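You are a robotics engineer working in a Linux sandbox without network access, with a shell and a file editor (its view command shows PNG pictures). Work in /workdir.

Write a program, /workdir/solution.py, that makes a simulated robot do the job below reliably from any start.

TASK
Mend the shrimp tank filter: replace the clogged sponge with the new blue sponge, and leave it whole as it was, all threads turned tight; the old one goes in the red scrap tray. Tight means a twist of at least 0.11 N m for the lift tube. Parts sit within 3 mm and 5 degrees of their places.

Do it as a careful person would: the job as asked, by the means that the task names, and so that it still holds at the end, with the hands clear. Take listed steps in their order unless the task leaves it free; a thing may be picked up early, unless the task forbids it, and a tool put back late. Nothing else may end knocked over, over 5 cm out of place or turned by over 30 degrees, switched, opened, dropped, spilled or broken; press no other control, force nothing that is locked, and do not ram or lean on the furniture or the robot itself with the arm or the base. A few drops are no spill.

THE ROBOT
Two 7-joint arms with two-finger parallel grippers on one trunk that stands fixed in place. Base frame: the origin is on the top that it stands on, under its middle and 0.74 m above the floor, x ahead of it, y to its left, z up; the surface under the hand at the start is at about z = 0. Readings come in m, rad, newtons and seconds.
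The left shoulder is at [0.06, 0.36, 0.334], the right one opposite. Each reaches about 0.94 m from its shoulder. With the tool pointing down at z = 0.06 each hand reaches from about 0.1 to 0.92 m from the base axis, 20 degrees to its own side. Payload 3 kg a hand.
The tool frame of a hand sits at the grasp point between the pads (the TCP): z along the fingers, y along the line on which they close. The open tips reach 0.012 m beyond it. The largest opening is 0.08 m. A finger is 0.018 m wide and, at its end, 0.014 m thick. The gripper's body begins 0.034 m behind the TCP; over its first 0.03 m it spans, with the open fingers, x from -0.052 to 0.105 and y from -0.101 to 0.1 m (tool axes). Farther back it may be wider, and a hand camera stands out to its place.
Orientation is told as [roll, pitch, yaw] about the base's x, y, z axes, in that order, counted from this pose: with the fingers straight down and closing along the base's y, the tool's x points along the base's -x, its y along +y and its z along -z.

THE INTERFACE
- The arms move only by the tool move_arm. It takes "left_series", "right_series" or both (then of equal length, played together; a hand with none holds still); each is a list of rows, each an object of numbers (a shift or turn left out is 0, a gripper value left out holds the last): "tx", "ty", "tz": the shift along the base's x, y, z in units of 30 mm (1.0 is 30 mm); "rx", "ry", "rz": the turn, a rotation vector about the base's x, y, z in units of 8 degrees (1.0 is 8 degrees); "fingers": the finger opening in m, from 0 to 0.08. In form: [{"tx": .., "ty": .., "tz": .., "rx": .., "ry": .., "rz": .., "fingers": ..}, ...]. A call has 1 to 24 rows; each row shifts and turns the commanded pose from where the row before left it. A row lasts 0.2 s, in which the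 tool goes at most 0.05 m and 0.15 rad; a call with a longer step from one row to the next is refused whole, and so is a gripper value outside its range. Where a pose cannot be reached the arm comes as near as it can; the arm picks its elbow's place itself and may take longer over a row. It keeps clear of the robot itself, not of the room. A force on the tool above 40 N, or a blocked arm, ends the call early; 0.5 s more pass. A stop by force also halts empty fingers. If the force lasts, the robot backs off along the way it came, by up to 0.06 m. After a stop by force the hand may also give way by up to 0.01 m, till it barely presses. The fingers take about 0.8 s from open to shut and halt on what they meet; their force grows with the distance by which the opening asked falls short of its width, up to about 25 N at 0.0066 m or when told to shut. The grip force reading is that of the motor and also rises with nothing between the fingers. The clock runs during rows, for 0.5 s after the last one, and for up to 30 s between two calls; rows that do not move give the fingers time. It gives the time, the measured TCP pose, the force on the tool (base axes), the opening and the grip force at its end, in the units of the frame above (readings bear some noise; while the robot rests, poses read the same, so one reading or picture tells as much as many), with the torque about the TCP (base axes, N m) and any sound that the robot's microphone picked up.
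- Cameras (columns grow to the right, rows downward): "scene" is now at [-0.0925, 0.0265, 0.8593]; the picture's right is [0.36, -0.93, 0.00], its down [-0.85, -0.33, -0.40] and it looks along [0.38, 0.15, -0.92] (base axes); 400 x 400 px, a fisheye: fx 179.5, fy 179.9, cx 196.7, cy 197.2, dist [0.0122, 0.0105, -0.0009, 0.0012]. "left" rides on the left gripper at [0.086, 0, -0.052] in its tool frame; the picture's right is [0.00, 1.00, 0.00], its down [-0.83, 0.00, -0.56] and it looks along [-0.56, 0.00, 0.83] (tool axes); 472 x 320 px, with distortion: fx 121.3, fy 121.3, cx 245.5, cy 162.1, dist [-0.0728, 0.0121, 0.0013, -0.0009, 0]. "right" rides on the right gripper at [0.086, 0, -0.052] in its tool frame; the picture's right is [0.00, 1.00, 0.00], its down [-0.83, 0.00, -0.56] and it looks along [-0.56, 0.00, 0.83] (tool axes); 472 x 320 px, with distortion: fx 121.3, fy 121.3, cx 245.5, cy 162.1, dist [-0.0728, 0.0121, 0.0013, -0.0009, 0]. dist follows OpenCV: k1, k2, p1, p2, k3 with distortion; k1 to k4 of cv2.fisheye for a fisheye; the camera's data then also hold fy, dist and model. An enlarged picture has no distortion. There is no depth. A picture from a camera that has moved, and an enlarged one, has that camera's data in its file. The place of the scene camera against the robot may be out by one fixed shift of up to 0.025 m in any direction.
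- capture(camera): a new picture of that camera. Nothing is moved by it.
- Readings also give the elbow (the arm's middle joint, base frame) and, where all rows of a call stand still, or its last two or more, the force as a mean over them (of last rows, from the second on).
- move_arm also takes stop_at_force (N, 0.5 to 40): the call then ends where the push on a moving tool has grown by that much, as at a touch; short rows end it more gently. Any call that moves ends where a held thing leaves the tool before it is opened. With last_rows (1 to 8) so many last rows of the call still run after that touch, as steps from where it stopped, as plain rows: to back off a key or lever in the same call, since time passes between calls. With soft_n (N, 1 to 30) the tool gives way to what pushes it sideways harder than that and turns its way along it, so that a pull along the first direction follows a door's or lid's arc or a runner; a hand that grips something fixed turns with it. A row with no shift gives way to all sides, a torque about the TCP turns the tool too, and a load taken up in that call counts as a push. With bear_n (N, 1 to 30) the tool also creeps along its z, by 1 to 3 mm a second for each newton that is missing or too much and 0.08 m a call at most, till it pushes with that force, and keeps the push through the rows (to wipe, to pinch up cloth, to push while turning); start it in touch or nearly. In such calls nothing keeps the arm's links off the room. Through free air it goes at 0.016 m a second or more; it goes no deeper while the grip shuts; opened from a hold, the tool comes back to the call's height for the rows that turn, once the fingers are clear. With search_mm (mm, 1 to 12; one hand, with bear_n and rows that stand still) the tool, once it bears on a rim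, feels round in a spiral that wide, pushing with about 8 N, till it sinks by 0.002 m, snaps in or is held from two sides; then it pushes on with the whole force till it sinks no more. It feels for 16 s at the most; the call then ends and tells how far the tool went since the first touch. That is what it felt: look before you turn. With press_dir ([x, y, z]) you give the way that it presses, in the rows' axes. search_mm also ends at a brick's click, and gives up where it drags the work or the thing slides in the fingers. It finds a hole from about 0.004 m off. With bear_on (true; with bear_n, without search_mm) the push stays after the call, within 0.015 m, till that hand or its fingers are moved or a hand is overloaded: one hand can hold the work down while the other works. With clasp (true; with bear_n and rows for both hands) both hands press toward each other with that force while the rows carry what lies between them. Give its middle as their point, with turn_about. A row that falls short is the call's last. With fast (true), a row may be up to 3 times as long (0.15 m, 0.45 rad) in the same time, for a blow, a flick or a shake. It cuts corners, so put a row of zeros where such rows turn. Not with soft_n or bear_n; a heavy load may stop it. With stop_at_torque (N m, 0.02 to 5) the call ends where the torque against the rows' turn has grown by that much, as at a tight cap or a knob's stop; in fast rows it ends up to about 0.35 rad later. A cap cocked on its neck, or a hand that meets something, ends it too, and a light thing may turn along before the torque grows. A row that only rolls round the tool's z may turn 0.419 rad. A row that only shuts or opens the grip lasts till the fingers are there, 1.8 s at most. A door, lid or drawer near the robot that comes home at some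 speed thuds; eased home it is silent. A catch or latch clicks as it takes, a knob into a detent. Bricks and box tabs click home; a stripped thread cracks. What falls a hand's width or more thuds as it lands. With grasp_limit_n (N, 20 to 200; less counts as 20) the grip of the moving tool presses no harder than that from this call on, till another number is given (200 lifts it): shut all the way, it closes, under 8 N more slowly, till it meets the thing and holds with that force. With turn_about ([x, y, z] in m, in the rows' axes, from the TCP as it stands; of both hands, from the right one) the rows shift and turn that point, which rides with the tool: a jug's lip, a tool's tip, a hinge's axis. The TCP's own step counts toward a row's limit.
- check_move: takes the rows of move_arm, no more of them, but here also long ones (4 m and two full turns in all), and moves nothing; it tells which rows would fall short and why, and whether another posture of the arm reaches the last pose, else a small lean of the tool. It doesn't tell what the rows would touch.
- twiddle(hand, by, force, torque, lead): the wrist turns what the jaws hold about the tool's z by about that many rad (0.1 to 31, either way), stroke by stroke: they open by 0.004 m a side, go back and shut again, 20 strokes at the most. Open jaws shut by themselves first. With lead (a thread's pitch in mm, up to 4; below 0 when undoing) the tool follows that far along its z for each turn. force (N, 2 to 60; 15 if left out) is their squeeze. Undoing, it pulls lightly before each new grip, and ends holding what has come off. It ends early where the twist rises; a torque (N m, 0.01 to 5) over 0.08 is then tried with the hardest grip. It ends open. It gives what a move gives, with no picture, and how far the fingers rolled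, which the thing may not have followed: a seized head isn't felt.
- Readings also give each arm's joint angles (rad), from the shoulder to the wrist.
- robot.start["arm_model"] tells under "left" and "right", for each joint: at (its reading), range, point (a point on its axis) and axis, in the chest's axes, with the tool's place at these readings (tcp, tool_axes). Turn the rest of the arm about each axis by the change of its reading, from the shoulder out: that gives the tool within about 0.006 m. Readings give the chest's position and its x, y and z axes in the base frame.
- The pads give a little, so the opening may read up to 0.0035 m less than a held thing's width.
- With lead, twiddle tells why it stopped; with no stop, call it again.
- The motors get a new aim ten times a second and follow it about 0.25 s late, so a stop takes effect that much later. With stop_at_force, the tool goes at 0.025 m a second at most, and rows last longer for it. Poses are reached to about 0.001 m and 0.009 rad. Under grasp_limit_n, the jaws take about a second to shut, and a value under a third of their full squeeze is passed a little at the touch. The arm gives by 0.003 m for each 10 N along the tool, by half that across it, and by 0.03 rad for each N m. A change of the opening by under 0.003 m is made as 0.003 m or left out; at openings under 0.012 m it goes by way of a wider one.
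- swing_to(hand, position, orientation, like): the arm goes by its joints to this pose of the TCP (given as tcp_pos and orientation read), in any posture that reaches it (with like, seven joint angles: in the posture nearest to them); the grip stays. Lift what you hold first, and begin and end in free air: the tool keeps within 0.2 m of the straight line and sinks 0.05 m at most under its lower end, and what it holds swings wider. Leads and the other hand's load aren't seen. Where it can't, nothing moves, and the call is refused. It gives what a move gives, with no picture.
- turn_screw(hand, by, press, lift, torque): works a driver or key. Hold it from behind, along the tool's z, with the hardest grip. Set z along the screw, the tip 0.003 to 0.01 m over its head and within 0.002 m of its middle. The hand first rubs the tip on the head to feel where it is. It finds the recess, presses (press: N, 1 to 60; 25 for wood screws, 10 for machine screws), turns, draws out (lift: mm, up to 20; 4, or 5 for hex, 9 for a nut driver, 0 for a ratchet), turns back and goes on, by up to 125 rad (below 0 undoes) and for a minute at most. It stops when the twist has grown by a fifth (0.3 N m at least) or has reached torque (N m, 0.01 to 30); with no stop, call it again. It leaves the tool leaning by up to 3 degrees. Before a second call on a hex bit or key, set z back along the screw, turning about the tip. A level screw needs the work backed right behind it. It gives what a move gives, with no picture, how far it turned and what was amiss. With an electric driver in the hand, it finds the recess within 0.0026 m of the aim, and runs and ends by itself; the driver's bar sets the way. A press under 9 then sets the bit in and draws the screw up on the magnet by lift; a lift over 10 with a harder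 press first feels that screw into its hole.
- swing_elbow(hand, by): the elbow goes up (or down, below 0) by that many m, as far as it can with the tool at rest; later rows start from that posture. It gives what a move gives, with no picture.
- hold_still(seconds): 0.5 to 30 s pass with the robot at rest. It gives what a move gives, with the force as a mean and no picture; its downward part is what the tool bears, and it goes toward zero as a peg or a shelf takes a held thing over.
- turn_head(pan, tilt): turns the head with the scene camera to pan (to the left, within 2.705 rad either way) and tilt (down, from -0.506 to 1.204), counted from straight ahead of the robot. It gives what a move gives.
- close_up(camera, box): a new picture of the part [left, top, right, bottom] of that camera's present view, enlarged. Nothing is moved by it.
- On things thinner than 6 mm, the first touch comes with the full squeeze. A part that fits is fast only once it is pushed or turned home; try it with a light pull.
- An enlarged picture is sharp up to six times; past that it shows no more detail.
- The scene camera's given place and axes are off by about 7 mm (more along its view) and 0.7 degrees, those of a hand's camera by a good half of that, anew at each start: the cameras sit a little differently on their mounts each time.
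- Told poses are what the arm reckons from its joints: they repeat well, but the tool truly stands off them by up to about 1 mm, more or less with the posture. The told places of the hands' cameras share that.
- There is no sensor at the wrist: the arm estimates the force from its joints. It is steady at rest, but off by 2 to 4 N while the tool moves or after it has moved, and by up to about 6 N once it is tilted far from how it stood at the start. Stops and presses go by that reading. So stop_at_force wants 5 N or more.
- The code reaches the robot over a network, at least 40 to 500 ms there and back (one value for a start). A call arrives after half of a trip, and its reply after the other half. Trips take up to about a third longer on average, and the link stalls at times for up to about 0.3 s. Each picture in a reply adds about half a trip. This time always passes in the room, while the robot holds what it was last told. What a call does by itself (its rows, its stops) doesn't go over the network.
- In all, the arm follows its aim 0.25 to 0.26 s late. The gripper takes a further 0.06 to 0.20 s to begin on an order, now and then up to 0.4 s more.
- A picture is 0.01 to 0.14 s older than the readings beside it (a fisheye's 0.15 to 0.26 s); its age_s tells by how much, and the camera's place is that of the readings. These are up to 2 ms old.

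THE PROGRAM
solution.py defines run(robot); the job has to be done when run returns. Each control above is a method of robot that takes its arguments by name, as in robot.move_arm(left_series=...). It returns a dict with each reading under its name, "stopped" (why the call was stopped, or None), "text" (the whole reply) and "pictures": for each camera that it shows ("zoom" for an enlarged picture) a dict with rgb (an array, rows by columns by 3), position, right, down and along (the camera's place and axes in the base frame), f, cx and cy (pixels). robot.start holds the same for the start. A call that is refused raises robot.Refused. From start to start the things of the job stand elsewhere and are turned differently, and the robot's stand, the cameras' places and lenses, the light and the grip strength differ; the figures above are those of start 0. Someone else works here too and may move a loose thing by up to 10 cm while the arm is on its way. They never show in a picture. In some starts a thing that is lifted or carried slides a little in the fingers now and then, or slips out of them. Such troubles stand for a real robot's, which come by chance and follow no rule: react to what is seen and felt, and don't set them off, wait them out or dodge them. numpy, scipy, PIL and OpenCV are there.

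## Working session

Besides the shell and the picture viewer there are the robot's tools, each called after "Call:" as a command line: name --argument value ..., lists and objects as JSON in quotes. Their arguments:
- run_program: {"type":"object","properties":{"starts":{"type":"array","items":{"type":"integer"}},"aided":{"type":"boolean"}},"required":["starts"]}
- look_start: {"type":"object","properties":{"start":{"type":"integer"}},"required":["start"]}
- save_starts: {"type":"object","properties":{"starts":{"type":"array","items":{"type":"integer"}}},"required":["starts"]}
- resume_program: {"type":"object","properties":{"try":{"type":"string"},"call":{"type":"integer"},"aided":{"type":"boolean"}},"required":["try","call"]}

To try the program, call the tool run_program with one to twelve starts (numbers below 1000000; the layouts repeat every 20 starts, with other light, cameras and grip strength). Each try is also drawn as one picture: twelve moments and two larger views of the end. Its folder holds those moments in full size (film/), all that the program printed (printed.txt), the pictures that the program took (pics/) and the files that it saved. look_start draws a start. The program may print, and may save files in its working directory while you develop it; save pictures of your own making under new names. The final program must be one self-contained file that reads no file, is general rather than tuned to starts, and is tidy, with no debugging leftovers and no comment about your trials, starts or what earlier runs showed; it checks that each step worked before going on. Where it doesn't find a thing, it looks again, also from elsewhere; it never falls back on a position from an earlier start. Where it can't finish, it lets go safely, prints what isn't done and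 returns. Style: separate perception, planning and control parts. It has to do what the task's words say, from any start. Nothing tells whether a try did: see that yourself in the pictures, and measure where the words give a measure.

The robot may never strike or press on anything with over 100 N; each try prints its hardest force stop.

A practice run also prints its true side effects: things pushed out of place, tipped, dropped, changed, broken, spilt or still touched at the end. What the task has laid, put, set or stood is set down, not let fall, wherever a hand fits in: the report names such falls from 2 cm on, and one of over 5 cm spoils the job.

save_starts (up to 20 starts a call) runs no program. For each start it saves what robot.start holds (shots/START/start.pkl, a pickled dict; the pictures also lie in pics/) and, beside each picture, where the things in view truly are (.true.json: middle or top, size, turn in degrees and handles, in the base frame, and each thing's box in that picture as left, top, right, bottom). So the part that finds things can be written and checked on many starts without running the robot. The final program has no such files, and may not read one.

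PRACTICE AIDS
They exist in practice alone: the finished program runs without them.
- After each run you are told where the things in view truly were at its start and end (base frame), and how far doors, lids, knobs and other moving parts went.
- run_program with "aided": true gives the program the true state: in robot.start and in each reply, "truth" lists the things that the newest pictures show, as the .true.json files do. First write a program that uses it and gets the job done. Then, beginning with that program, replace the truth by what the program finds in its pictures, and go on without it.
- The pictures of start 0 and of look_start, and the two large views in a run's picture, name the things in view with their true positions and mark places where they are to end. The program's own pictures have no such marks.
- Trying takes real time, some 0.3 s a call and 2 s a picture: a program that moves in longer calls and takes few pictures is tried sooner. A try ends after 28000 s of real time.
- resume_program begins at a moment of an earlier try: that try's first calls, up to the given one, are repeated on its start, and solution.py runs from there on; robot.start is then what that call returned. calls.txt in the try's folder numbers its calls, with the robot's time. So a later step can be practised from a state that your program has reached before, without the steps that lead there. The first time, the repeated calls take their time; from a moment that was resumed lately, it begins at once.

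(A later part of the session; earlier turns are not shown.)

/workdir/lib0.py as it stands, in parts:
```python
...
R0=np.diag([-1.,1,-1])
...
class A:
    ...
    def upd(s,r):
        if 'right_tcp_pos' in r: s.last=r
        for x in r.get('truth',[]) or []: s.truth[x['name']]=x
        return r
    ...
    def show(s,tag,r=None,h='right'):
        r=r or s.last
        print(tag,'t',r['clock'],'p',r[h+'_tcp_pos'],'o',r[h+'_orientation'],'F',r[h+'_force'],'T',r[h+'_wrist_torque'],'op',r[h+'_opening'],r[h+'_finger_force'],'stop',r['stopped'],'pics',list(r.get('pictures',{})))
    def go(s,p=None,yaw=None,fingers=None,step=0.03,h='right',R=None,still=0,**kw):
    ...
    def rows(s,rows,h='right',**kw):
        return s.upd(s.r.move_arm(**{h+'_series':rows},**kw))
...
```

View /workdir/v/a.png

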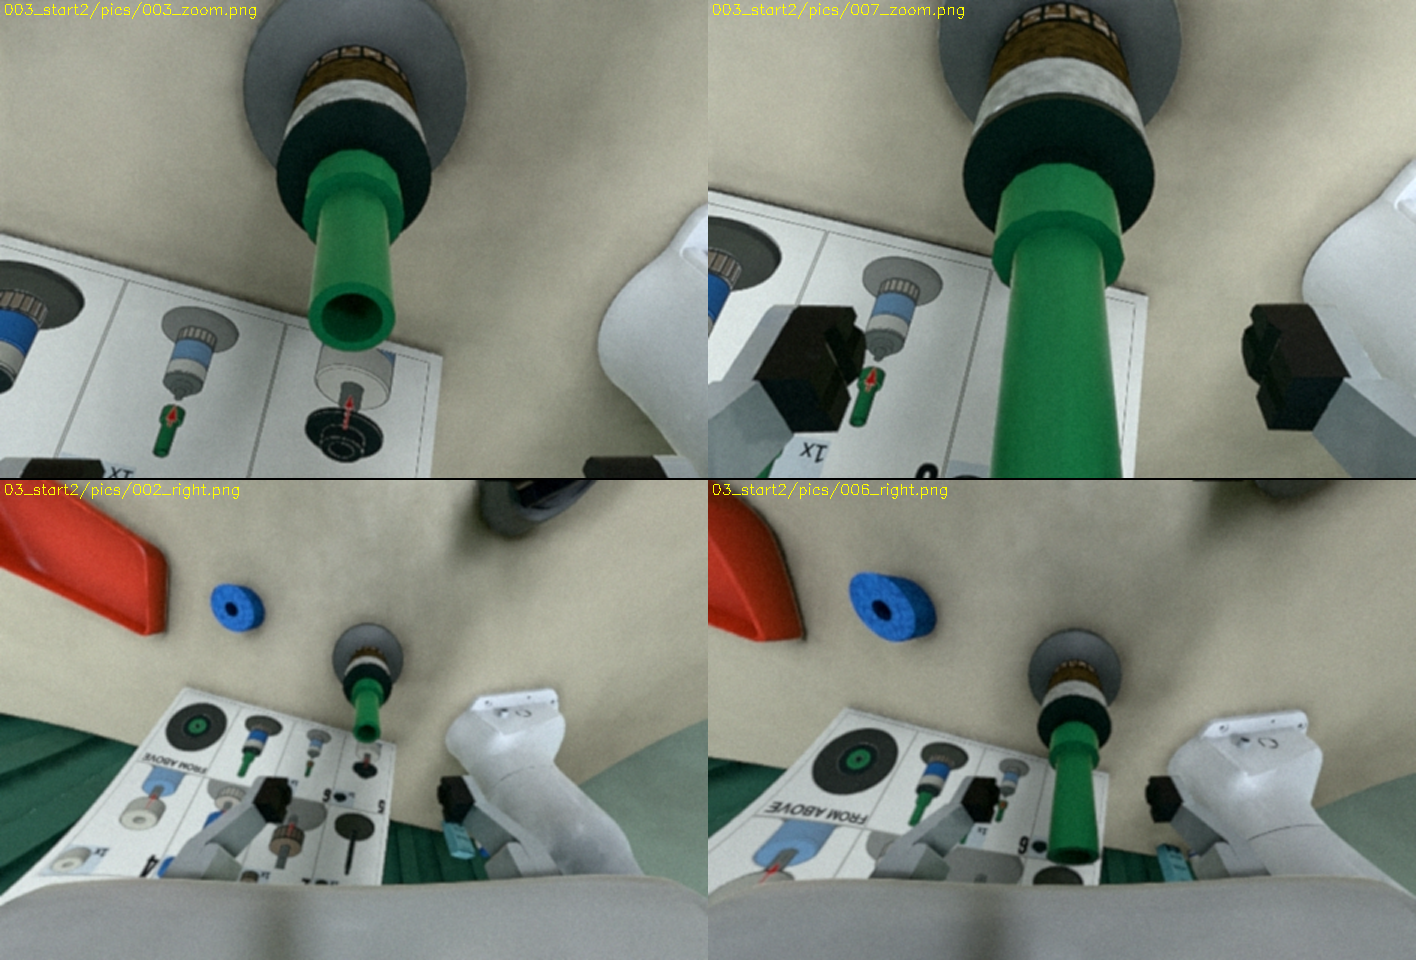

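View /workdir/runs/003_start2/film.png

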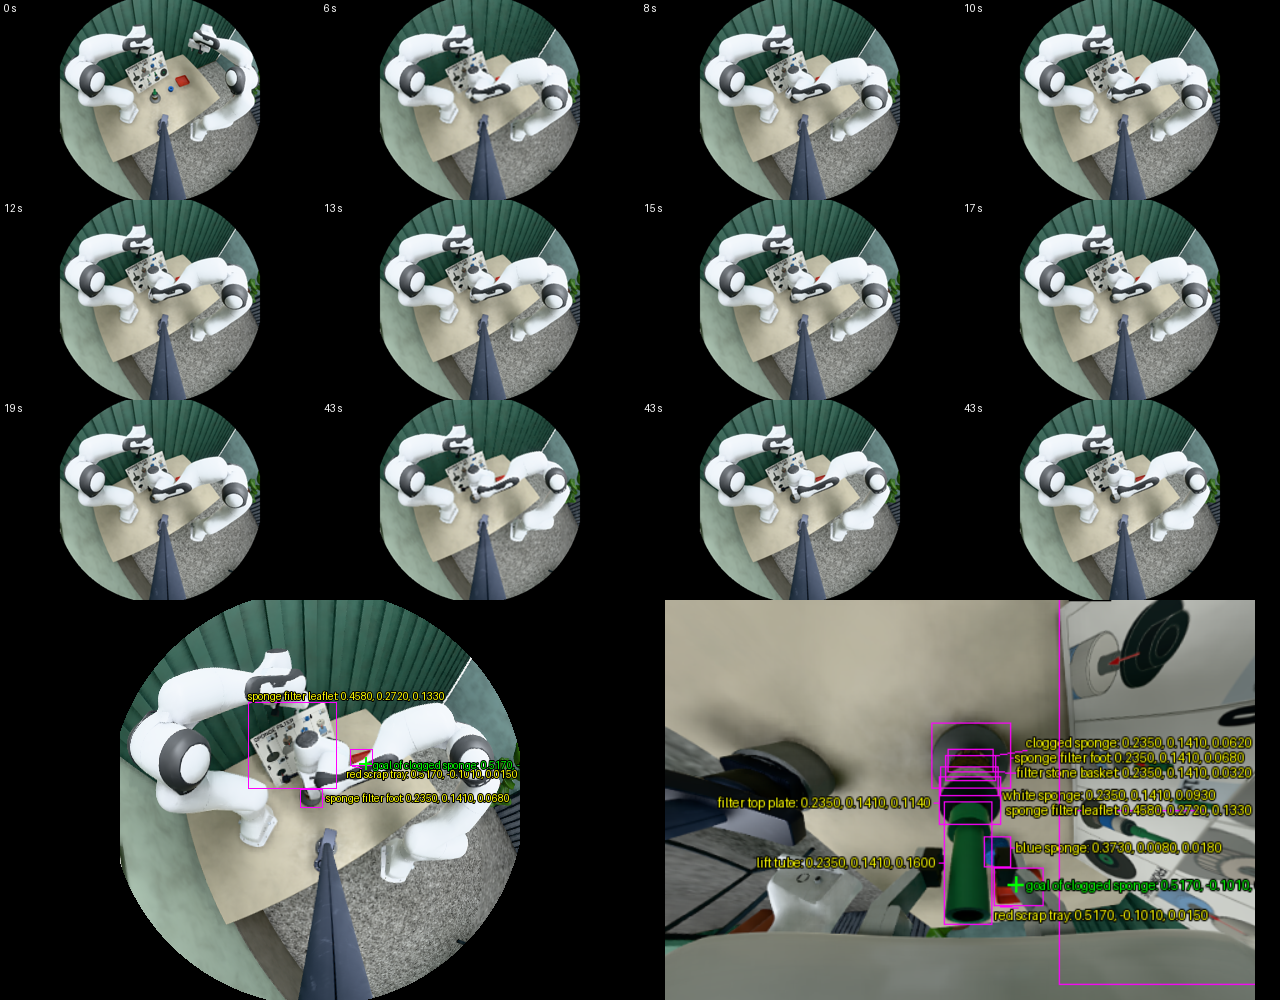

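```bash
cd /workdir; cat >> lib0.py <<'E'
    def yaws(s):
        s.upd(s.r.capture(camera='right'))
        f,t=s.truth['sponge filter foot'],s.truth['lift tube']
        print('      foot',f['centre'],f['yaw'],f['tilt'],'tube',t['centre'],t['yaw'],t['tilt'])
def extra(r):
    return ' | '.join(l for l in r['text'].split('\n') if not l.startswith(('left','chest','head','right_','clock','right joints')))
E
cat lib0.py > solution.py; cat >> solution.py <<'E'
def run(robot):
    a=A(robot)
    F=np.array(a.truth['sponge filter foot']['centre'][:2])
    yaw=np.arctan2(F[1]+0.36,F[0]-0.06)
    r=a.go([*F,0.25],yaw); a.show('above')
    r=a.go([*F,0.17],yaw,step=0.015); a.show('down')
    r=a.rows([{'fingers':0.0}]); a.show('shut')
    for k in range(4):
        r=a.rows([{'rz':-0.5}]*2+[{}]*3); a.show('turn free'); print(extra(r)); a.yaws()
    for N in (10,20):
        r=a.rows([{}]*5,bear_n=N); a.show('bear'); print(extra(r))
        for k in range(4):
            r=a.rows([{'rz':-0.5}]*2+[{}]*3,bear_n=N); a.show('turn %d'%N); print(extra(r)); a.yaws()
    for k in range(10):
        r=a.rows([{'rz':0.5}]*2+[{}]*3,bear_n=15); a.show('undo'); print(extra(r)); a.yaws()
E
```

```text
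(no output)
```

Call:
run_program --starts '[2]' --aided true

```text
start 2: the program ran to its end; ended at 50 s after 49 calls; force stops 0; side effects: filter tube is still touched; picture: runs/004_start2/film.png
truly, at the start (base frame, m): sponge filter foot middle [0.234, 0.142, 0.068], turned -55.0 degrees; filter stone basket middle [0.234, 0.142, 0.032], turned -55.0 degrees; blue sponge middle [0.373, 0.008, 0.018], turned 37.0 degrees; white sponge middle [0.234, 0.142, 0.093], turned -55.0 degrees; filter top plate middle [0.234, 0.142, 0.114], turned -55.0 degrees; lift tube middle [0.234, 0.142, 0.157], turned -55.0 degrees; clogged sponge middle [0.234, 0.142, 0.062], turned -55.0 degrees; filter scrap top [0.517, -0.101, 0.004], turned -53.0 degrees; sponge filter leaflet middle [0.458, 0.272, 0.133], turned -38.0 degrees; red scrap tray middle [0.517, -0.101, 0.015], turned -53.0 degrees
truly, at the end (base frame, m): sponge filter foot middle [0.235, 0.143, 0.068], turned -74.0 degrees; filter stone basket middle [0.235, 0.143, 0.032], turned -74.0 degrees; blue sponge middle [0.373, 0.008, 0.018], turned 37.0 degrees; white sponge middle [0.235, 0.143, 0.093], turned -74.0 degrees; filter top plate middle [0.235, 0.143, 0.114], turned -74.0 degrees; lift tube middle [0.236, 0.143, 0.157], turned -64.0 degrees; clogged sponge middle [0.235, 0.143, 0.062], turned -74.0 degrees; filter scrap top [0.517, -0.101, 0.004], turned -53.0 degrees; sponge filter leaflet middle [0.458, 0.272, 0.133], turned -38.0 degrees; red scrap tray middle [0.517, -0.101, 0.015], turned -53.0 degrees
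0207 31.0 stop None pics []

      foot [0.235, 0.143, 0.068] -74.0 0 tube [0.235, 0.143, 0.156] -142.0 0
turn 20 t 32.5 p [0.2352, 0.1434, 0.1684] o [0.014, -0.005, -0.421] F [0.0, -4.4, 15.8] T [-0.15, 0.17, 0.31] op 0.0209 31.1 stop None pics []

      foot [0.235, 0.143, 0.068] -75.0 0 tube [0.235, 0.143, 0.156] -142.0 0
undo t 34.2 p [0.2352, 0.1435, 0.1684] o [0.011, -0.004, -0.294] F [-0.8, -4.4, 14.1] T [0.0, 0.16, 0.02] op 0.0209 30.6 stop None pics []

      foot [0.235, 0.143, 0.068] -75.0 0 tube [0.235, 0.143, 0.156] -135.0 0
undo t 36.0 p [0.2353, 0.1435, 0.1685] o [0.01, -0.004, -0.157] F [-0.6, -4.6, 14.6] T [0.0, 0.22, -0.05] op 0.0209 30.9 stop None pics []

      foot [0.235, 0.143, 0.068] -75.0 0 tube [0.235, 0.143, 0.156] -127.0 0
undo t 37.8 p [0.2353, 0.1436, 0.1685] o [0.009, -0.005, -0.014] F [-1.1, -3.9, 15.3] T [-0.09, 0.15, -0.01] op 0.0209 31.3 stop None pics []

      foot [0.235, 0.143, 0.068] -74.0 0 tube [0.235, 0.143, 0.157] -119.0 0
undo t 39.5 p [0.2354, 0.1436, 0.1685] o [0.009, -0.006, 0.124] F [-1.3, -4.0, 14.6] T [-0.04, 0.09, -0.05] op 0.0209 30.9 stop None pics []

      foot [0.235, 0.143, 0.068] -74.0 0 tube [0.235, 0.143, 0.157] -111.0 0
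undo t 41.3 p [0.2354, 0.1435, 0.1686] o [0.009, -0.007, 0.264] F [-2.1, -2.2, 14.1] T [-0.17, 0.03, -0.03] op 0.0209 31.6 stop None pics []

      foot [0.235, 0.143, 0.068] -74.0 0 tube [0.235, 0.143, 0.157] -104.0 0
undo t 43.0 p [0.2354, 0.1437, 0.1686] o [0.007, -0.005, 0.4] F [0.3, -4.3, 13.9] T [-0.04, 0.2, 0.14] op 0.0209 31.0 stop None pics []

      foot [0.235, 0.143, 0.068] -74.0 0 tube [0.235, 0.143, 0.157] -96.0 0
undo t 44.8 p [0.2355, 0.1437, 0.1686] o [0.005, -0.008, 0.541] F [-0.3, -4.3, 13.9] T [0.07, 0.18, -0.02] op 0.0209 31.3 stop None pics []

      foot [0.235, 0.143, 0.068] -74.0 0 tube [0.235, 0.143, 0.157] -88.0 0
undo t 46.5 p [0.2355, 0.1437, 0.1687] o [0.007, -0.009, 0.688] F [-1.6, -4.2, 14.3] T [-0.11, 0.19, 0.05] op 0.0209 31.2 stop None pics []

      foot [0.235, 0.143, 0.068] -74.0 0 tube [0.235, 0.143, 0.157] -80.0 0
undo t 48.2 p [0.2356, 0.1438, 0.1687] o [0.005, -0.007, 0.822] F [-1.3, -4.4, 16.3] T [-0.13, 0.03, 0.06] op 0.0209 31.2 stop None pics []

      foot [0.235, 0.143, 0.068] -74.0 0 tube [0.235, 0.143, 0.157] -72.0 0
undo t 50.0 p [0.2356, 0.1438, 0.1688] o [0.005, -0.007, 0.963] F [-1.9, -4.0, 15.0] T [-0.05, 0.01, 0.13] op 0.0209 31.2 stop None pics []

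      foot [0.235, 0.143, 0.068] -74.0 0 tube [0.236, 0.143, 0.157] -64.0 0
```

```bash
cd /workdir; cat runs/004_start2/printed.txt | cut -c1-220 | grep -v '^$'
```

```text
above t 4.3 p [0.2343, 0.1415, 0.2505] o [-0.005, 0.002, 1.231] F [0.8, -0.3, 0.1] T [-0.01, 0.03, 0.22] op 0.0799 0.0 stop None pics []
down t 6.1 p [0.2342, 0.1423, 0.1697] o [-0.002, -0.003, 1.239] F [0.5, 0.1, 0.2] T [0.08, 0.24, 0.04] op 0.0799 0.0 stop None pics []
shut t 7.7 p [0.234, 0.1422, 0.17] o [0.003, 0.0, 1.241] F [-1.3, 0.4, 0.4] T [0.13, 0.08, 0.01] op 0.0207 31.1 stop None pics []
turn free t 9.3 p [0.235, 0.1421, 0.1699] o [0.002, 0.0, 1.101] F [0.0, -1.8, 1.4] T [-0.11, 0.11, -0.05] op 0.0207 31.5 stop None pics []
      foot [0.235, 0.142, 0.068] -58.0 0 tube [0.235, 0.142, 0.157] -63.0 0
turn free t 11.8 p [0.2348, 0.1419, 0.1699] o [0.002, 0.0, 0.963] F [-0.2, 0.5, 0.1] T [-0.28, 0.11, 0.06] op 0.0207 30.9 stop None pics []
      foot [0.235, 0.142, 0.068] -58.0 0 tube [0.235, 0.142, 0.157] -71.0 0
turn free t 13.6 p [0.2346, 0.1424, 0.17] o [0.0, 0.002, 0.82] F [-0.4, -0.2, 1.0] T [-0.24, 0.29, 0.04] op 0.0207 31.3 stop None pics []
      foot [0.235, 0.142, 0.068] -67.0 0 tube [0.235, 0.142, 0.157] -79.0 0
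turn free t 15.3 p [0.235, 0.1418, 0.17] o [0.005, -0.003, 0.683] F [-0.8, 0.1, 0.0] T [-0.16, 0.11, 0.03] op 0.0207 30.4 stop None pics []
      foot [0.235, 0.142, 0.068] -74.0 0 tube [0.235, 0.141, 0.157] -87.0 0
bear t 17.1 p [0.2349, 0.1424, 0.1698] o [0.004, -0.003, 0.683] F [-1.4, -4.2, 9.3] T [-0.28, 0.25, 0.01] op 0.0207 31.3 stop None pics []
turn 10 t 18.7 p [0.2349, 0.1426, 0.1698] o [0.003, -0.003, 0.544] F [-1.6, -4.6, 9.5] T [-0.13, 0.28, -0.04] op 0.0207 30.9 stop None pics []
      foot [0.235, 0.142, 0.068] -74.0 0 tube [0.235, 0.142, 0.157] -95.0 0
turn 10 t 20.4 p [0.235, 0.1426, 0.1697] o [0.004, -0.005, 0.408] F [-1.6, -5.2, 9.1] T [-0.24, 0.17, 0.07] op 0.0207 30.8 stop None pics []
      foot [0.235, 0.142, 0.068] -74.0 0 tube [0.235, 0.142, 0.157] -103.0 0
turn 10 t 22.2 p [0.2351, 0.1431, 0.1696] o [0.004, -0.004, 0.262] F [-2.8, -4.6, 10.6] T [-0.26, 0.02, 0.04] op 0.0207 31.0 stop None pics []
      foot [0.235, 0.142, 0.068] -74.0 0 tube [0.235, 0.142, 0.157] -111.0 0
turn 10 t 23.9 p [0.235, 0.1429, 0.1694] o [0.005, -0.005, 0.126] F [-3.2, -3.2, 9.7] T [-0.06, 0.14, 0.07] op 0.0207 31.2 stop None pics []
      foot [0.235, 0.142, 0.068] -74.0 0 tube [0.235, 0.142, 0.157] -119.0 0
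bear t 25.7 p [0.2351, 0.1431, 0.1694] o [0.007, -0.009, 0.126] F [-3.6, -7.2, 20.4] T [-0.02, -0.02, 0.07] op 0.0207 31.3 stop None pics []
turn 20 t 27.3 p [0.2351, 0.1432, 0.1693] o [0.009, -0.009, -0.012] F [-2.2, -6.5, 21.2] T [-0.19, -0.09, 0.15] op 0.0207 30.8 stop None pics []
      foot [0.235, 0.142, 0.068] -74.0 0 tube [0.235, 0.142, 0.156] -126.0 0
turn 20 t 29.0 p [0.2352, 0.1432, 0.1692] o [0.009, -0.009, -0.156] F [-2.2, -5.1, 21.1] T [-0.31, 0.15, -0.02] op 0.0207 30.9 stop None pics []
      foot [0.235, 0.142, 0.068] -74.0 0 tube [0.235, 0.142, 0.156] -135.0 0
turn 20 t 30.8 p [0.2352, 0.1433, 0.1691] o [0.009, -0.007, -0.292] F [-2.4, -6.4, 20.8] T [-0.32, 0.09, -0.05] op 0.0207 31.0 stop None pics []
      foot [0.235, 0.143, 0.068] -74.0 0 tube [0.235, 0.143, 0.156] -142.0 0
turn 20 t 32.5 p [0.2352, 0.1434, 0.1684] o [0.014, -0.005, -0.421] F [0.0, -4.4, 15.8] T [-0.15, 0.17, 0.31] op 0.0209 31.1 stop None pics []
      foot [0.235, 0.143, 0.068] -75.0 0 tube [0.235, 0.143, 0.156] -142.0 0
undo t 34.2 p [0.2352, 0.1435, 0.1684] o [0.011, -0.004, -0.294] F [-0.8, -4.4, 14.1] T [0.0, 0.16, 0.02] op 0.0209 30.6 stop None pics []
      foot [0.235, 0.143, 0.068] -75.0 0 tube [0.235, 0.143, 0.156] -135.0 0
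undo t 36.0 p [0.2353, 0.1435, 0.1685] o [0.01, -0.004, -0.157] F [-0.6, -4.6, 14.6] T [0.0, 0.22, -0.05] op 0.0209 30.9 stop None pics []
      foot [0.235, 0.143, 0.068] -75.0 0 tube [0.235, 0.143, 0.156] -127.0 0
undo t 37.8 p [0.2353, 0.1436, 0.1685] o [0.009, -0.005, -0.014] F [-1.1, -3.9, 15.3] T [-0.09, 0.15, -0.01] op 0.0209 31.3 stop None pics []
      foot [0.235, 0.143, 0.068] -74.0 0 tube [0.235, 0.143, 0.157] -119.0 0
undo t 39.5 p [0.2354, 0.1436, 0.1685] o [0.009, -0.006, 0.124] F [-1.3, -4.0, 14.6] T [-0.04, 0.09, -0.05] op 0.0209 30.9 stop None pics []
      foot [0.235, 0.143, 0.068] -74.0 0 tube [0.235, 0.143, 0.157] -111.0 0
undo t 41.3 p [0.2354, 0.1435, 0.1686] o [0.009, -0.007, 0.264] F [-2.1, -2.2, 14.1] T [-0.17, 0.03, -0.03] op 0.0209 31.6 stop None pics []
      foot [0.235, 0.143, 0.068] -74.0 0 tube [0.235, 0.143, 0.157] -104.0 0
undo t 43.0 p [0.2354, 0.1437, 0.1686] o [0.007, -0.005, 0.4] F [0.3, -4.3, 13.9] T [-0.04, 0.2, 0.14] op 0.0209 31.0 stop None pics []
      foot [0.235, 0.143, 0.068] -74.0 0 tube [0.235, 0.143, 0.157] -96.0 0
undo t 44.8 p [0.2355, 0.1437, 0.1686] o [0.005, -0.008, 0.541] F [-0.3, -4.3, 13.9] T [0.07, 0.18, -0.02] op 0.0209 31.3 stop None pics []
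      foot [0.235, 0.143, 0.068] -74.0 0 tube [0.235, 0.143, 0.157] -88.0 0
undo t 46.5 p [0.2355, 0.1437, 0.1687] o [0.007, -0.009, 0.688] F [-1.6, -4.2, 14.3] T [-0.11, 0.19, 0.05] op 0.0209 31.2 stop None pics []
      foot [0.235, 0.143, 0.068] -74.0 0 tube [0.235, 0.143, 0.157] -80.0 0
undo t 48.2 p [0.2356, 0.1438, 0.1687] o [0.005, -0.007, 0.822] F [-1.3, -4.4, 16.3] T [-0.13, 0.03, 0.06] op 0.0209 31.2 stop None pics []
      foot [0.235, 0.143, 0.068] -74.0 0 tube [0.235, 0.143, 0.157] -72.0 0
undo t 50.0 p [0.2356, 0.1438, 0.1688] o [0.005, -0.007, 0.963] F [-1.9, -4.0, 15.0] T [-0.05, 0.01, 0.13] op 0.0209 31.2 stop None pics []
      foot [0.235, 0.143, 0.068] -74.0 0 tube [0.236, 0.143, 0.157] -64.0 0
```

```bash
cd /workdir; cat lib0.py > solution.py; cat >> solution.py <<'E'
def run(robot):
    a=A(robot)
    F=np.array(a.truth['sponge filter foot']['centre'][:2])
    yaw=np.arctan2(F[1]+0.36,F[0]-0.06)+1.6
    r=a.go([*F,0.25],yaw); a.show('above')
    for k in range(3):
        a.upd(robot.hold_still(seconds=1)); a.show('still')
    r=a.go([*F,0.17],yaw,step=0.015); a.show('down')
    r=a.rows([{'fingers':0.0}]); a.show('shut')
    r=a.rows([{}]*5,bear_n=12); a.show('bear'); print(extra(r))
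    for tq in (0.08,0.1,0.12,0.15,0.15,0.2,0.2,0.25,0.3,0.4):
        r=a.rows([{'rz':-0.25}]*12,bear_n=12,stop_at_torque=tq); a.show('turn %g'%tq); print(extra(r)); a.yaws()
        a.upd(robot.hold_still(seconds=1)); a.show('   still')
    y0=a.last['right_orientation'][2]
    for k in range(3):
        r=a.rows([{'rz':0.125}]*2+[{}]*2,bear_n=12); a.show('undo'); print(extra(r)); a.yaws()
    for s in range(9):
        r=a.rows([{'rz':2.5}]*9,bear_n=8); a.show('undo'); print(extra(r)); a.yaws()
        r=a.rows([{'fingers':0.04}]); a.show('  open')
        r=a.rows([{'rz':-2.5}]*9); a.show('  back')
        r=a.rows([{'fingers':0.0}]); a.show('  shut')
E
```

```text
(no output)
```

Call:
run_program --starts '[2]' --aided true

```text
start 2: the program ran to its end; ended at 127 s after 88 calls; force stops 0; side effects: filter tube is still touched; picture: runs/005_start2/film.png
truly, at the start (base frame, m): sponge filter foot middle [0.234, 0.142, 0.068], turned -55.0 degrees; filter stone basket middle [0.234, 0.142, 0.032], turned -55.0 degrees; blue sponge middle [0.373, 0.008, 0.018], turned 37.0 degrees; white sponge middle [0.234, 0.142, 0.093], turned -55.0 degrees; filter top plate middle [0.234, 0.142, 0.114], turned -55.0 degrees; lift tube middle [0.234, 0.142, 0.157], turned -55.0 degrees; clogged sponge middle [0.234, 0.142, 0.062], turned -55.0 degrees; filter scrap top [0.517, -0.101, 0.004], turned -53.0 degrees; sponge filter leaflet middle [0.458, 0.272, 0.133], turned -38.0 degrees; red scrap tray middle [0.517, -0.101, 0.015], turned -53.0 degrees
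truly, at the end (base frame, m): sponge filter foot middle [0.232, 0.148, 0.068], turned -59.0 degrees; filter stone basket middle [0.232, 0.148, 0.032], turned -59.0 degrees; blue sponge middle [0.373, 0.008, 0.018], turned 37.0 degrees; white sponge middle [0.232, 0.148, 0.093], turned -59.0 degrees; filter top plate middle [0.232, 0.148, 0.114], turned -59.0 degrees; lift tube middle [0.232, 0.148, 0.161], turned 99.0 degrees; clogged sponge middle [0.232, 0.148, 0.062], turned -59.0 degrees; filter scrap top [0.517, -0.101, 0.004], turned -53.0 degrees; sponge filter leaflet middle [0.458, 0.272, 0.133], turned -38.0 degrees; red scrap tray middle [0.517, -0.101, 0.015], turned -53.0 degrees
 -1.628] F [1.3, -4.6, 10.8] T [-0.26, 0.28, -0.09] op 0.021 31.3 stop None pics []

      foot [0.232, 0.147, 0.068] -59.0 0 tube [0.232, 0.147, 0.162] -113.0 0
  open t 99.5 p [0.2316, 0.1477, 0.1637] o [-0.009, -0.026, -1.625] F [1.2, 0.6, 0.1] T [-0.25, 0.26, -0.16] op 0.04 0.0 stop None pics []
  back t 101.9 p [0.2316, 0.1477, 0.1625] o [-0.005, -0.026, 1.515] F [1.2, 0.0, 3.5] T [-0.23, 0.3, 0.02] op 0.04 0.0 stop None pics []
  shut t 103.1 p [0.2316, 0.1479, 0.1625] o [-0.012, -0.03, 1.517] F [0.5, -0.2, 3.8] T [-0.2, 0.3, 0.06] op 0.0206 30.6 stop None pics []
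undo t 105.8 p [0.2317, 0.1479, 0.1638] o [-0.009, -0.028, -1.623] F [-0.5, -3.6, 9.0] T [-0.2, 0.1, 0.04] op 0.0206 31.2 stop None pics []

      foot [0.232, 0.147, 0.068] -59.0 0 tube [0.232, 0.147, 0.162] -104.0 0
  open t 107.4 p [0.2316, 0.1478, 0.1638] o [-0.009, -0.028, -1.623] F [0.2, 0.4, -1.1] T [-0.14, -0.03, 0.02] op 0.0396 0.0 stop None pics []
  back t 109.8 p [0.2314, 0.1478, 0.1624] o [-0.011, -0.026, 1.519] F [1.7, -0.5, 2.3] T [-0.04, 0.07, -0.14] op 0.0396 0.1 stop None pics []
  shut t 111.0 p [0.2315, 0.1479, 0.1624] o [-0.009, -0.028, 1.518] F [0.6, -1.1, 2.5] T [0.02, 0.01, -0.16] op 0.0209 31.3 stop None pics []
undo t 113.8 p [0.2317, 0.1482, 0.1639] o [-0.007, -0.026, -1.623] F [1.4, -2.5, 7.5] T [0.02, 0.05, 0.13] op 0.0209 31.2 stop None pics []

      foot [0.232, 0.147, 0.068] -59.0 0 tube [0.232, 0.148, 0.163] -97.0 0
  open t 115.3 p [0.2317, 0.1482, 0.1639] o [-0.007, -0.026, -1.623] F [0.3, -0.2, -0.2] T [-0.02, 0.02, 0.13] op 0.0399 0.1 stop None pics []
  back t 117.8 p [0.232, 0.1474, 0.1625] o [-0.005, -0.026, 1.515] F [1.2, 1.2, 1.4] T [-0.34, 0.17, 0.05] op 0.0399 0.2 stop None pics []
  shut t 119.0 p [0.2316, 0.1478, 0.1626] o [-0.009, -0.03, 1.517] F [-0.2, 0.2, 2.6] T [-0.17, 0.27, -0.03] op 0.0209 31.1 stop None pics []
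undo t 121.7 p [0.2318, 0.1484, 0.1641] o [-0.009, -0.028, -1.627] F [0.2, -2.9, 9.7] T [-0.17, 0.21, 0.12] op 0.0209 30.7 stop None pics []

      foot [0.232, 0.148, 0.068] -59.0 0 tube [0.232, 0.148, 0.163] -88.0 0
  open t 123.3 p [0.2318, 0.1483, 0.164] o [-0.009, -0.026, -1.626] F [0.9, 0.0, 0.4] T [-0.07, 0.17, 0.1] op 0.0399 0.0 stop None pics []
  back t 125.7 p [0.2319, 0.148, 0.1626] o [-0.005, -0.031, 1.512] F [0.4, -2.5, 4.5] T [-0.24, 0.29, 0.04] op 0.0399 0.1 stop None pics []
  shut t 126.9 p [0.2317, 0.148, 0.1625] o [-0.007, -0.024, 1.517] F [-0.5, -2.6, 5.3] T [-0.3, 0.3, 0.07] op 0.0206 30.4 stop None pics []
```

```bash
cd /workdir; cat runs/005_start2/printed.txt | cut -c1-260 | grep -v '^$' | sed 's/ pics \[\]//'
```

```text
above t 4.8 p [0.2345, 0.1417, 0.2499] o [-0.002, 0.003, 2.84] F [1.5, 0.0, 0.3] T [-0.17, 0.15, 0.1] op 0.0799 0.0 stop None
still t 6.4 p [0.2343, 0.1419, 0.2505] o [-0.002, 0.003, 2.84] F [1.3, 0.1, 0.1] T [-0.17, 0.16, 0.09] op 0.0799 0.1 stop None
still t 8.0 p [0.2343, 0.1419, 0.2505] o [-0.002, 0.003, 2.84] F [1.2, 0.2, 0.1] T [-0.18, 0.16, 0.11] op 0.0799 0.0 stop None
still t 9.6 p [0.2343, 0.1419, 0.2505] o [-0.002, 0.003, 2.84] F [1.3, 0.1, 0.1] T [-0.16, 0.16, 0.1] op 0.0799 0.1 stop None
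down t 11.4 p [0.2346, 0.1419, 0.1697] o [0.0, 0.003, 2.838] F [0.0, 0.5, 0.3] T [-0.06, 0.01, -0.04] op 0.0799 0.0 stop None
shut t 12.8 p [0.2346, 0.1415, 0.1695] o [0.002, -0.003, 2.84] F [0.0, -0.7, 0.6] T [0.03, 0.05, -0.03] op 0.0209 31.1 stop None
bear t 14.4 p [0.2347, 0.1417, 0.1695] o [0.002, -0.001, 2.838] F [-1.6, -5.6, 12.8] T [-0.06, 0.12, -0.05] op 0.0209 31.1 stop None
turn 0.08 t 15.6 p [0.2347, 0.1416, 0.1695] o [0.002, -0.002, 2.78] F [0.0, -1.0, 0.9] T [-0.01, -0.06, -0.02] op 0.0209 31.2 stop stopped in row 4 (right hand): the torque grew by the amount asked; the commanded pose is now the measured one
stopped in row 4 (right hand): the torque grew by the amount asked; the commanded pose is now the measured one
      foot [0.234, 0.141, 0.068] -55.0 0 tube [0.234, 0.141, 0.157] -58.0 0
   still t 17.3 p [0.2347, 0.1415, 0.1695] o [0.002, -0.002, 2.78] F [0.4, -0.4, 0.4] T [-0.05, 0.03, -0.02] op 0.0209 30.7 stop None
turn 0.1 t 20.6 p [0.2345, 0.1414, 0.1693] o [0.0, -0.002, 2.492] F [-0.1, -1.7, 1.4] T [-0.09, 0.05, 0.13] op 0.0209 30.3 stop stopped in row 10 (right hand): the torque grew by the amount asked; the commanded pose is now the measured one
stopped in row 10 (right hand): the torque grew by the amount asked; the commanded pose is now the measured one
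      foot [0.234, 0.141, 0.068] -55.0 0 tube [0.234, 0.141, 0.157] -75.0 0
   still t 22.3 p [0.2345, 0.1414, 0.1692] o [0.0, -0.003, 2.49] F [0.3, -1.0, 0.0] T [-0.08, 0.06, 0.08] op 0.0209 30.9 stop None
turn 0.12 t 25.7 p [0.2342, 0.1414, 0.169] o [0.0, -0.004, 2.074] F [-2.8, -5.2, 11.1] T [-0.18, 0.14, -0.11] op 0.0209 30.8 stop None
      foot [0.234, 0.142, 0.068] -55.0 0 tube [0.234, 0.142, 0.157] -99.0 0
   still t 27.5 p [0.2342, 0.1415, 0.169] o [0.0, -0.006, 2.074] F [-2.9, -5.0, 11.1] T [-0.17, 0.12, -0.12] op 0.0209 31.3 stop None
turn 0.15 t 29.9 p [0.2346, 0.1415, 0.1691] o [0.0, -0.003, 1.805] F [0.1, -2.0, 2.9] T [-0.27, 0.12, -0.08] op 0.0209 30.6 stop stopped in row 9 (right hand): the torque grew by the amount asked; the commanded pose is now the measured one
stopped in row 9 (right hand): the torque grew by the amount asked; the commanded pose is now the measured one
      foot [0.234, 0.142, 0.068] -55.0 0 tube [0.234, 0.142, 0.157] -114.0 0
   still t 31.6 p [0.2344, 0.1416, 0.169] o [0.0, -0.003, 1.805] F [0.6, -1.7, 1.8] T [-0.26, 0.08, -0.11] op 0.0209 31.2 stop None
turn 0.15 t 33.7 p [0.2326, 0.1436, 0.1688] o [-0.002, -0.011, 1.593] F [-0.3, -0.6, 2.0] T [-0.13, 0.15, -0.04] op 0.0207 30.8 stop stopped in row 8 (right hand): the torque grew by the amount asked; the commanded pose is now the measured one
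stopped in row 8 (right hand): the torque grew by the amount asked; the commanded pose is now the measured one
      foot [0.233, 0.144, 0.068] -57.0 0 tube [0.233, 0.144, 0.156] -125.0 0
   still t 35.5 p [0.2326, 0.1435, 0.1688] o [-0.002, -0.011, 1.593] F [-0.1, 1.0, 1.0] T [-0.18, 0.1, -0.06] op 0.0207 30.3 stop None
turn 0.2 t 36.6 p [0.2323, 0.1437, 0.1688] o [-0.004, -0.013, 1.552] F [-0.8, 0.6, 0.2] T [-0.22, 0.0, 0.0] op 0.0206 30.9 stop stopped in row 3 (right hand): the torque grew by the amount asked; the commanded pose is now the measured one
stopped in row 3 (right hand): the torque grew by the amount asked; the commanded pose is now the measured one
      foot [0.232, 0.144, 0.068] -57.0 0 tube [0.232, 0.144, 0.156] -125.0 0
   still t 38.3 p [0.2324, 0.1438, 0.1688] o [-0.004, -0.013, 1.552] F [-0.8, 0.3, -0.4] T [-0.24, 0.03, 0.0] op 0.0206 31.2 stop None
turn 0.2 t 39.4 p [0.232, 0.1443, 0.1688] o [-0.005, -0.014, 1.531] F [-1.3, -2.1, 0.2] T [0.07, -0.1, 0.09] op 0.0206 31.1 stop stopped in row 3 (right hand): the torque grew by the amount asked; the commanded pose is now the measured one
stopped in row 3 (right hand): the torque grew by the amount asked; the commanded pose is now the measured one
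      foot [0.232, 0.144, 0.068] -58.0 0 tube [0.232, 0.144, 0.156] -125.0 0
   still t 41.1 p [0.232, 0.1443, 0.1688] o [-0.003, -0.014, 1.531] F [-1.3, -1.8, -0.3] T [0.07, -0.08, 0.1] op 0.0206 30.6 stop None
turn 0.25 t 42.3 p [0.2315, 0.1457, 0.1685] o [-0.009, -0.019, 1.48] F [0.8, -0.5, 0.8] T [-0.27, 0.09, 0.04] op 0.0209 31.0 stop stopped in row 4 (right hand): the torque grew by the amount asked; the commanded pose is now the measured one
stopped in row 4 (right hand): the torque grew by the amount asked; the commanded pose is now the measured one
      foot [0.232, 0.145, 0.068] -59.0 0 tube [0.232, 0.145, 0.156] -126.0 0
   still t 44.1 p [0.2314, 0.1457, 0.1686] o [-0.007, -0.02, 1.482] F [1.4, -1.5, 1.3] T [-0.32, 0.16, 0.05] op 0.0209 30.7 stop None
turn 0.3 t 45.2 p [0.231, 0.147, 0.1685] o [-0.01, -0.024, 1.442] F [-0.1, -2.2, 2.3] T [-0.17, 0.09, 0.08] op 0.0209 30.4 stop stopped in row 3 (right hand): the torque grew by the amount asked; the commanded pose is now the measured one
stopped in row 3 (right hand): the torque grew by the amount asked; the commanded pose is now the measured one
      foot [0.231, 0.147, 0.068] -60.0 0 tube [0.231, 0.147, 0.156] -127.0 0
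   still t 47.0 p [0.231, 0.1469, 0.1686] o [-0.01, -0.024, 1.442] F [0.2, -1.2, 0.2] T [-0.13, 0.07, 0.06] op 0.0209 31.0 stop None
turn 0.4 t 48.1 p [0.2311, 0.1472, 0.1684] o [-0.01, -0.028, 1.412] F [0.9, -0.3, -0.5] T [-0.19, 0.01, 0.12] op 0.0209 31.0 stop stopped in row 3 (right hand): the torque grew by the amount asked; the commanded pose is now the measured one
stopped in row 3 (right hand): the torque grew by the amount asked; the commanded pose is now the measured one
      foot [0.231, 0.147, 0.068] -59.0 0 tube [0.231, 0.147, 0.156] -127.0 0
   still t 49.8 p [0.2311, 0.1472, 0.1685] o [-0.01, -0.026, 1.414] F [1.5, -1.6, -0.2] T [-0.18, -0.04, 0.09] op 0.0209 30.5 stop None
undo t 51.2 p [0.2311, 0.1474, 0.1685] o [-0.011, -0.028, 1.45] F [-1.0, -5.4, 11.4] T [-0.29, -0.06, -0.01] op 0.0209 31.3 stop None
      foot [0.231, 0.147, 0.068] -59.0 0 tube [0.231, 0.147, 0.156] -125.0 0
undo t 52.8 p [0.2312, 0.1475, 0.1685] o [-0.011, -0.03, 1.482] F [-1.1, -6.7, 13.2] T [-0.26, -0.16, -0.07] op 0.0209 30.9 stop None
      foot [0.231, 0.147, 0.068] -59.0 0 tube [0.231, 0.147, 0.156] -123.0 0
undo t 54.3 p [0.2312, 0.1478, 0.1684] o [-0.011, -0.032, 1.52] F [-0.6, -5.3, 10.7] T [-0.23, 0.06, -0.03] op 0.0209 31.2 stop None
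      foot [0.231, 0.147, 0.068] -59.0 0 tube [0.231, 0.147, 0.156] -121.0 0
undo t 57.2 p [0.2311, 0.1474, 0.1699] o [-0.011, -0.028, -1.621] F [0.6, -4.1, 7.8] T [-0.14, 0.17, -0.07] op 0.0209 31.0 stop None
      foot [0.231, 0.147, 0.068] -59.0 0 tube [0.231, 0.147, 0.158] 59.0 0
  open t 58.8 p [0.231, 0.1473, 0.1699] o [-0.01, -0.026, -1.62] F [1.2, 0.2, -1.0] T [-0.09, 0.18, -0.03] op 0.0399 0.0 stop None
  back t 61.2 p [0.2313, 0.1473, 0.1668] o [-0.008, -0.027, 1.516] F [-0.4, -0.2, -0.5] T [-0.07, 0.01, 0.16] op 0.0399 0.1 stop None
  shut t 62.4 p [0.2315, 0.1473, 0.1667] o [-0.009, -0.028, 1.524] F [-0.1, 0.3, -0.4] T [-0.14, 0.06, 0.18] op 0.0209 31.6 stop None
undo t 65.2 p [0.2313, 0.1476, 0.1682] o [-0.009, -0.024, -1.622] F [-0.4, -4.2, 8.1] T [-0.09, 0.06, -0.14] op 0.0209 31.2 stop None
      foot [0.231, 0.147, 0.068] -59.0 0 tube [0.231, 0.147, 0.159] -122.0 0
  open t 67.3 p [0.2312, 0.1476, 0.1681] o [-0.009, -0.024, -1.623] F [0.3, -1.0, -0.1] T [0.04, 0.03, -0.17] op 0.0399 0.2 stop None
  back t 69.7 p [0.2313, 0.1472, 0.1647] o [-0.01, -0.028, 1.515] F [0.6, 0.2, -0.2] T [-0.2, 0.27, 0.1] op 0.0399 0.1 stop None
  shut t 70.9 p [0.2314, 0.1472, 0.1647] o [-0.01, -0.028, 1.52] F [0.9, 0.7, -0.2] T [-0.21, 0.31, 0.11] op 0.0209 30.8 stop None
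undo t 73.7 p [0.2313, 0.148, 0.1659] o [-0.01, -0.026, -1.618] F [1.2, -1.2, 6.1] T [0.02, 0.01, 0.01] op 0.0209 31.9 stop None
      foot [0.231, 0.147, 0.068] -59.0 0 tube [0.231, 0.147, 0.161] 58.0 0
  open t 75.3 p [0.2313, 0.1479, 0.1658] o [-0.011, -0.024, -1.618] F [0.9, 0.2, -0.4] T [-0.03, 0.06, 0.0] op 0.0398 0.1 stop None
  back t 77.7 p [0.2313, 0.1474, 0.1626] o [-0.01, -0.028, 1.518] F [0.5, 0.3, 0.4] T [-0.28, 0.17, -0.01] op 0.0398 0.0 stop None
  shut t 79.1 p [0.2313, 0.1474, 0.1624] o [-0.01, -0.028, 1.522] F [0.7, 0.0, 0.2] T [-0.23, 0.15, -0.01] op 0.0207 31.0 stop None
undo t 81.8 p [0.2314, 0.1477, 0.1637] o [-0.009, -0.024, -1.62] F [1.4, -2.1, 7.5] T [-0.04, 0.33, 0.15] op 0.0207 31.2 stop None
      foot [0.231, 0.147, 0.068] -59.0 0 tube [0.231, 0.147, 0.162] -124.0 0
  open t 83.4 p [0.2314, 0.1477, 0.1637] o [-0.009, -0.024, -1.621] F [0.7, 0.2, 0.1] T [-0.06, 0.32, 0.13] op 0.0398 0.0 stop None
  back t 85.8 p [0.2319, 0.1475, 0.1622] o [-0.008, -0.031, 1.508] F [1.0, -1.2, 4.7] T [-0.24, 0.14, 0.24] op 0.0398 0.1 stop None
  shut t 87.0 p [0.2316, 0.1476, 0.1622] o [-0.009, -0.024, 1.513] F [-1.3, -2.0, 5.2] T [-0.26, 0.16, 0.28] op 0.021 31.3 stop None
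undo t 89.8 p [0.2315, 0.1477, 0.1639] o [-0.007, -0.023, -1.628] F [0.0, -3.7, 9.9] T [0.0, 0.14, 0.08] op 0.021 31.3 stop None
      foot [0.231, 0.147, 0.068] -59.0 0 tube [0.231, 0.147, 0.162] -117.0 0
  open t 91.3 p [0.2316, 0.1476, 0.1639] o [-0.007, -0.023, -1.63] F [0.9, -1.0, 0.7] T [0.04, 0.1, 0.05] op 0.04 0.0 stop None
  back t 93.7 p [0.2318, 0.1475, 0.1623] o [-0.005, -0.024, 1.513] F [2.4, -2.6, 4.9] T [0.03, -0.05, 0.0] op 0.04 0.1 stop None
  shut t 94.9 p [0.2315, 0.1478, 0.1623] o [-0.009, -0.03, 1.517] F [1.1, -0.6, 3.2] T [-0.11, -0.06, 0.0] op 0.021 30.7 stop None
undo t 97.7 p [0.2317, 0.1478, 0.1637] o [-0.009, -0.028, -1.628] F [1.3, -4.6, 10.8] T [-0.26, 0.28, -0.09] op 0.021 31.3 stop None
      foot [0.232, 0.147, 0.068] -59.0 0 tube [0.232, 0.147, 0.162] -113.0 0
  open t 99.5 p [0.2316, 0.1477, 0.1637] o [-0.009, -0.026, -1.625] F [1.2, 0.6, 0.1] T [-0.25, 0.26, -0.16] op 0.04 0.0 stop None
  back t 101.9 p [0.2316, 0.1477, 0.1625] o [-0.005, -0.026, 1.515] F [1.2, 0.0, 3.5] T [-0.23, 0.3, 0.02] op 0.04 0.0 stop None
  shut t 103.1 p [0.2316, 0.1479, 0.1625] o [-0.012, -0.03, 1.517] F [0.5, -0.2, 3.8] T [-0.2, 0.3, 0.06] op 0.0206 30.6 stop None
undo t 105.8 p [0.2317, 0.1479, 0.1638] o [-0.009, -0.028, -1.623] F [-0.5, -3.6, 9.0] T [-0.2, 0.1, 0.04] op 0.0206 31.2 stop None
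      foot [0.232, 0.147, 0.068] -59.0 0 tube [0.232, 0.147, 0.162] -104.0 0
  open t 107.4 p [0.2316, 0.1478, 0.1638] o [-0.009, -0.028, -1.623] F [0.2, 0.4, -1.1] T [-0.14, -0.03, 0.02] op 0.0396 0.0 stop None
  back t 109.8 p [0.2314, 0.1478, 0.1624] o [-0.011, -0.026, 1.519] F [1.7, -0.5, 2.3] T [-0.04, 0.07, -0.14] op 0.0396 0.1 stop None
  shut t 111.0 p [0.2315, 0.1479, 0.1624] o [-0.009, -0.028, 1.518] F [0.6, -1.1, 2.5] T [0.02, 0.01, -0.16] op 0.0209 31.3 stop None
undo t 113.8 p [0.2317, 0.1482, 0.1639] o [-0.007, -0.026, -1.623] F [1.4, -2.5, 7.5] T [0.02, 0.05, 0.13] op 0.0209 31.2 stop None
      foot [0.232, 0.147, 0.068] -59.0 0 tube [0.232, 0.148, 0.163] -97.0 0
  open t 115.3 p [0.2317, 0.1482, 0.1639] o [-0.007, -0.026, -1.623] F [0.3, -0.2, -0.2] T [-0.02, 0.02, 0.13] op 0.0399 0.1 stop None
  back t 117.8 p [0.232, 0.1474, 0.1625] o [-0.005, -0.026, 1.515] F [1.2, 1.2, 1.4] T [-0.34, 0.17, 0.05] op 0.0399 0.2 stop None
  shut t 119.0 p [0.2316, 0.1478, 0.1626] o [-0.009, -0.03, 1.517] F [-0.2, 0.2, 2.6] T [-0.17, 0.27, -0.03] op 0.0209 31.1 stop None
undo t 121.7 p [0.2318, 0.1484, 0.1641] o [-0.009, -0.028, -1.627] F [0.2, -2.9, 9.7] T [-0.17, 0.21, 0.12] op 0.0209 30.7 stop None
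      foot [0.232, 0.148, 0.068] -59.0 0 tube [0.232, 0.148, 0.163] -88.0 0
  open t 123.3 p [0.2318, 0.1483, 0.164] o [-0.009, -0.026, -1.626] F [0.9, 0.0, 0.4] T [-0.07, 0.17, 0.1] op 0.0399 0.0 stop None
  back t 125.7 p [0.2319, 0.148, 0.1626] o [-0.005, -0.031, 1.512] F [0.4, -2.5, 4.5] T [-0.24, 0.29, 0.04] op 0.0399 0.1 stop None
  shut t 126.9 p [0.2317, 0.148, 0.1625] o [-0.007, -0.024, 1.517] F [-0.5, -2.6, 5.3] T [-0.3, 0.3, 0.07] op 0.0206 30.4 stop None
```

```bash
cd /workdir; cat lib0.py > solution.py; cat >> solution.py <<'E'
def run(robot):
    a=A(robot)
    c=robot.start['pictures']['scene']
    P=np.array([0.33,-0.05,0.42])
    def shot(Q,half=34):
        c=robot.capture(camera='scene')['pictures']['scene']
        v=Q-c['position']; x,y,z=v@c['right'],v@c['down'],v@c['along']
        th=np.arctan2(np.hypot(x,y),z); k=th*(1+c['dist'][0]*th**2+c['dist'][1]*th**4)/np.hypot(x,y)
        u,w=c['cx']+c['f']*x*k,c['cy']+c['f']*y*k
        robot.close_up(camera='scene',box=[int(u-half),int(w-half),int(u+half),int(w+half)])
    P=np.array([0.45,0.0,0.45])
    a.upd(robot.turn_head(pan=0.0,tilt=0.6))
    c=robot.capture(camera='scene')['pictures']['scene']
    d=P-c['position']; d/=np.linalg.norm(d)
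    for nm in ('y','x','-x'):
        zt=np.array([0,0,-1.]); zt=zt-d*(zt@d); zt/=np.linalg.norm(zt)
        if nm=='y': y=-d; x=np.cross(y,zt)
        elif nm=='x': x=-d; y=np.cross(zt,x)
        else: x=d; y=np.cross(zt,x)
        R=np.c_[x,y,zt]
        o=Rot.from_matrix(R@R0.T).as_euler('xyz')
        try:
            a.upd(robot.swing_to(hand='right',position=P.tolist(),orientation=o.tolist()))
        except robot.Refused as e:
            print('refused',e); continue
        a.show(nm); print(a.last['right_joint angles'])
        shot(P-0.05*zt+0.02*x,36)
E
```

```text
(no output)
```

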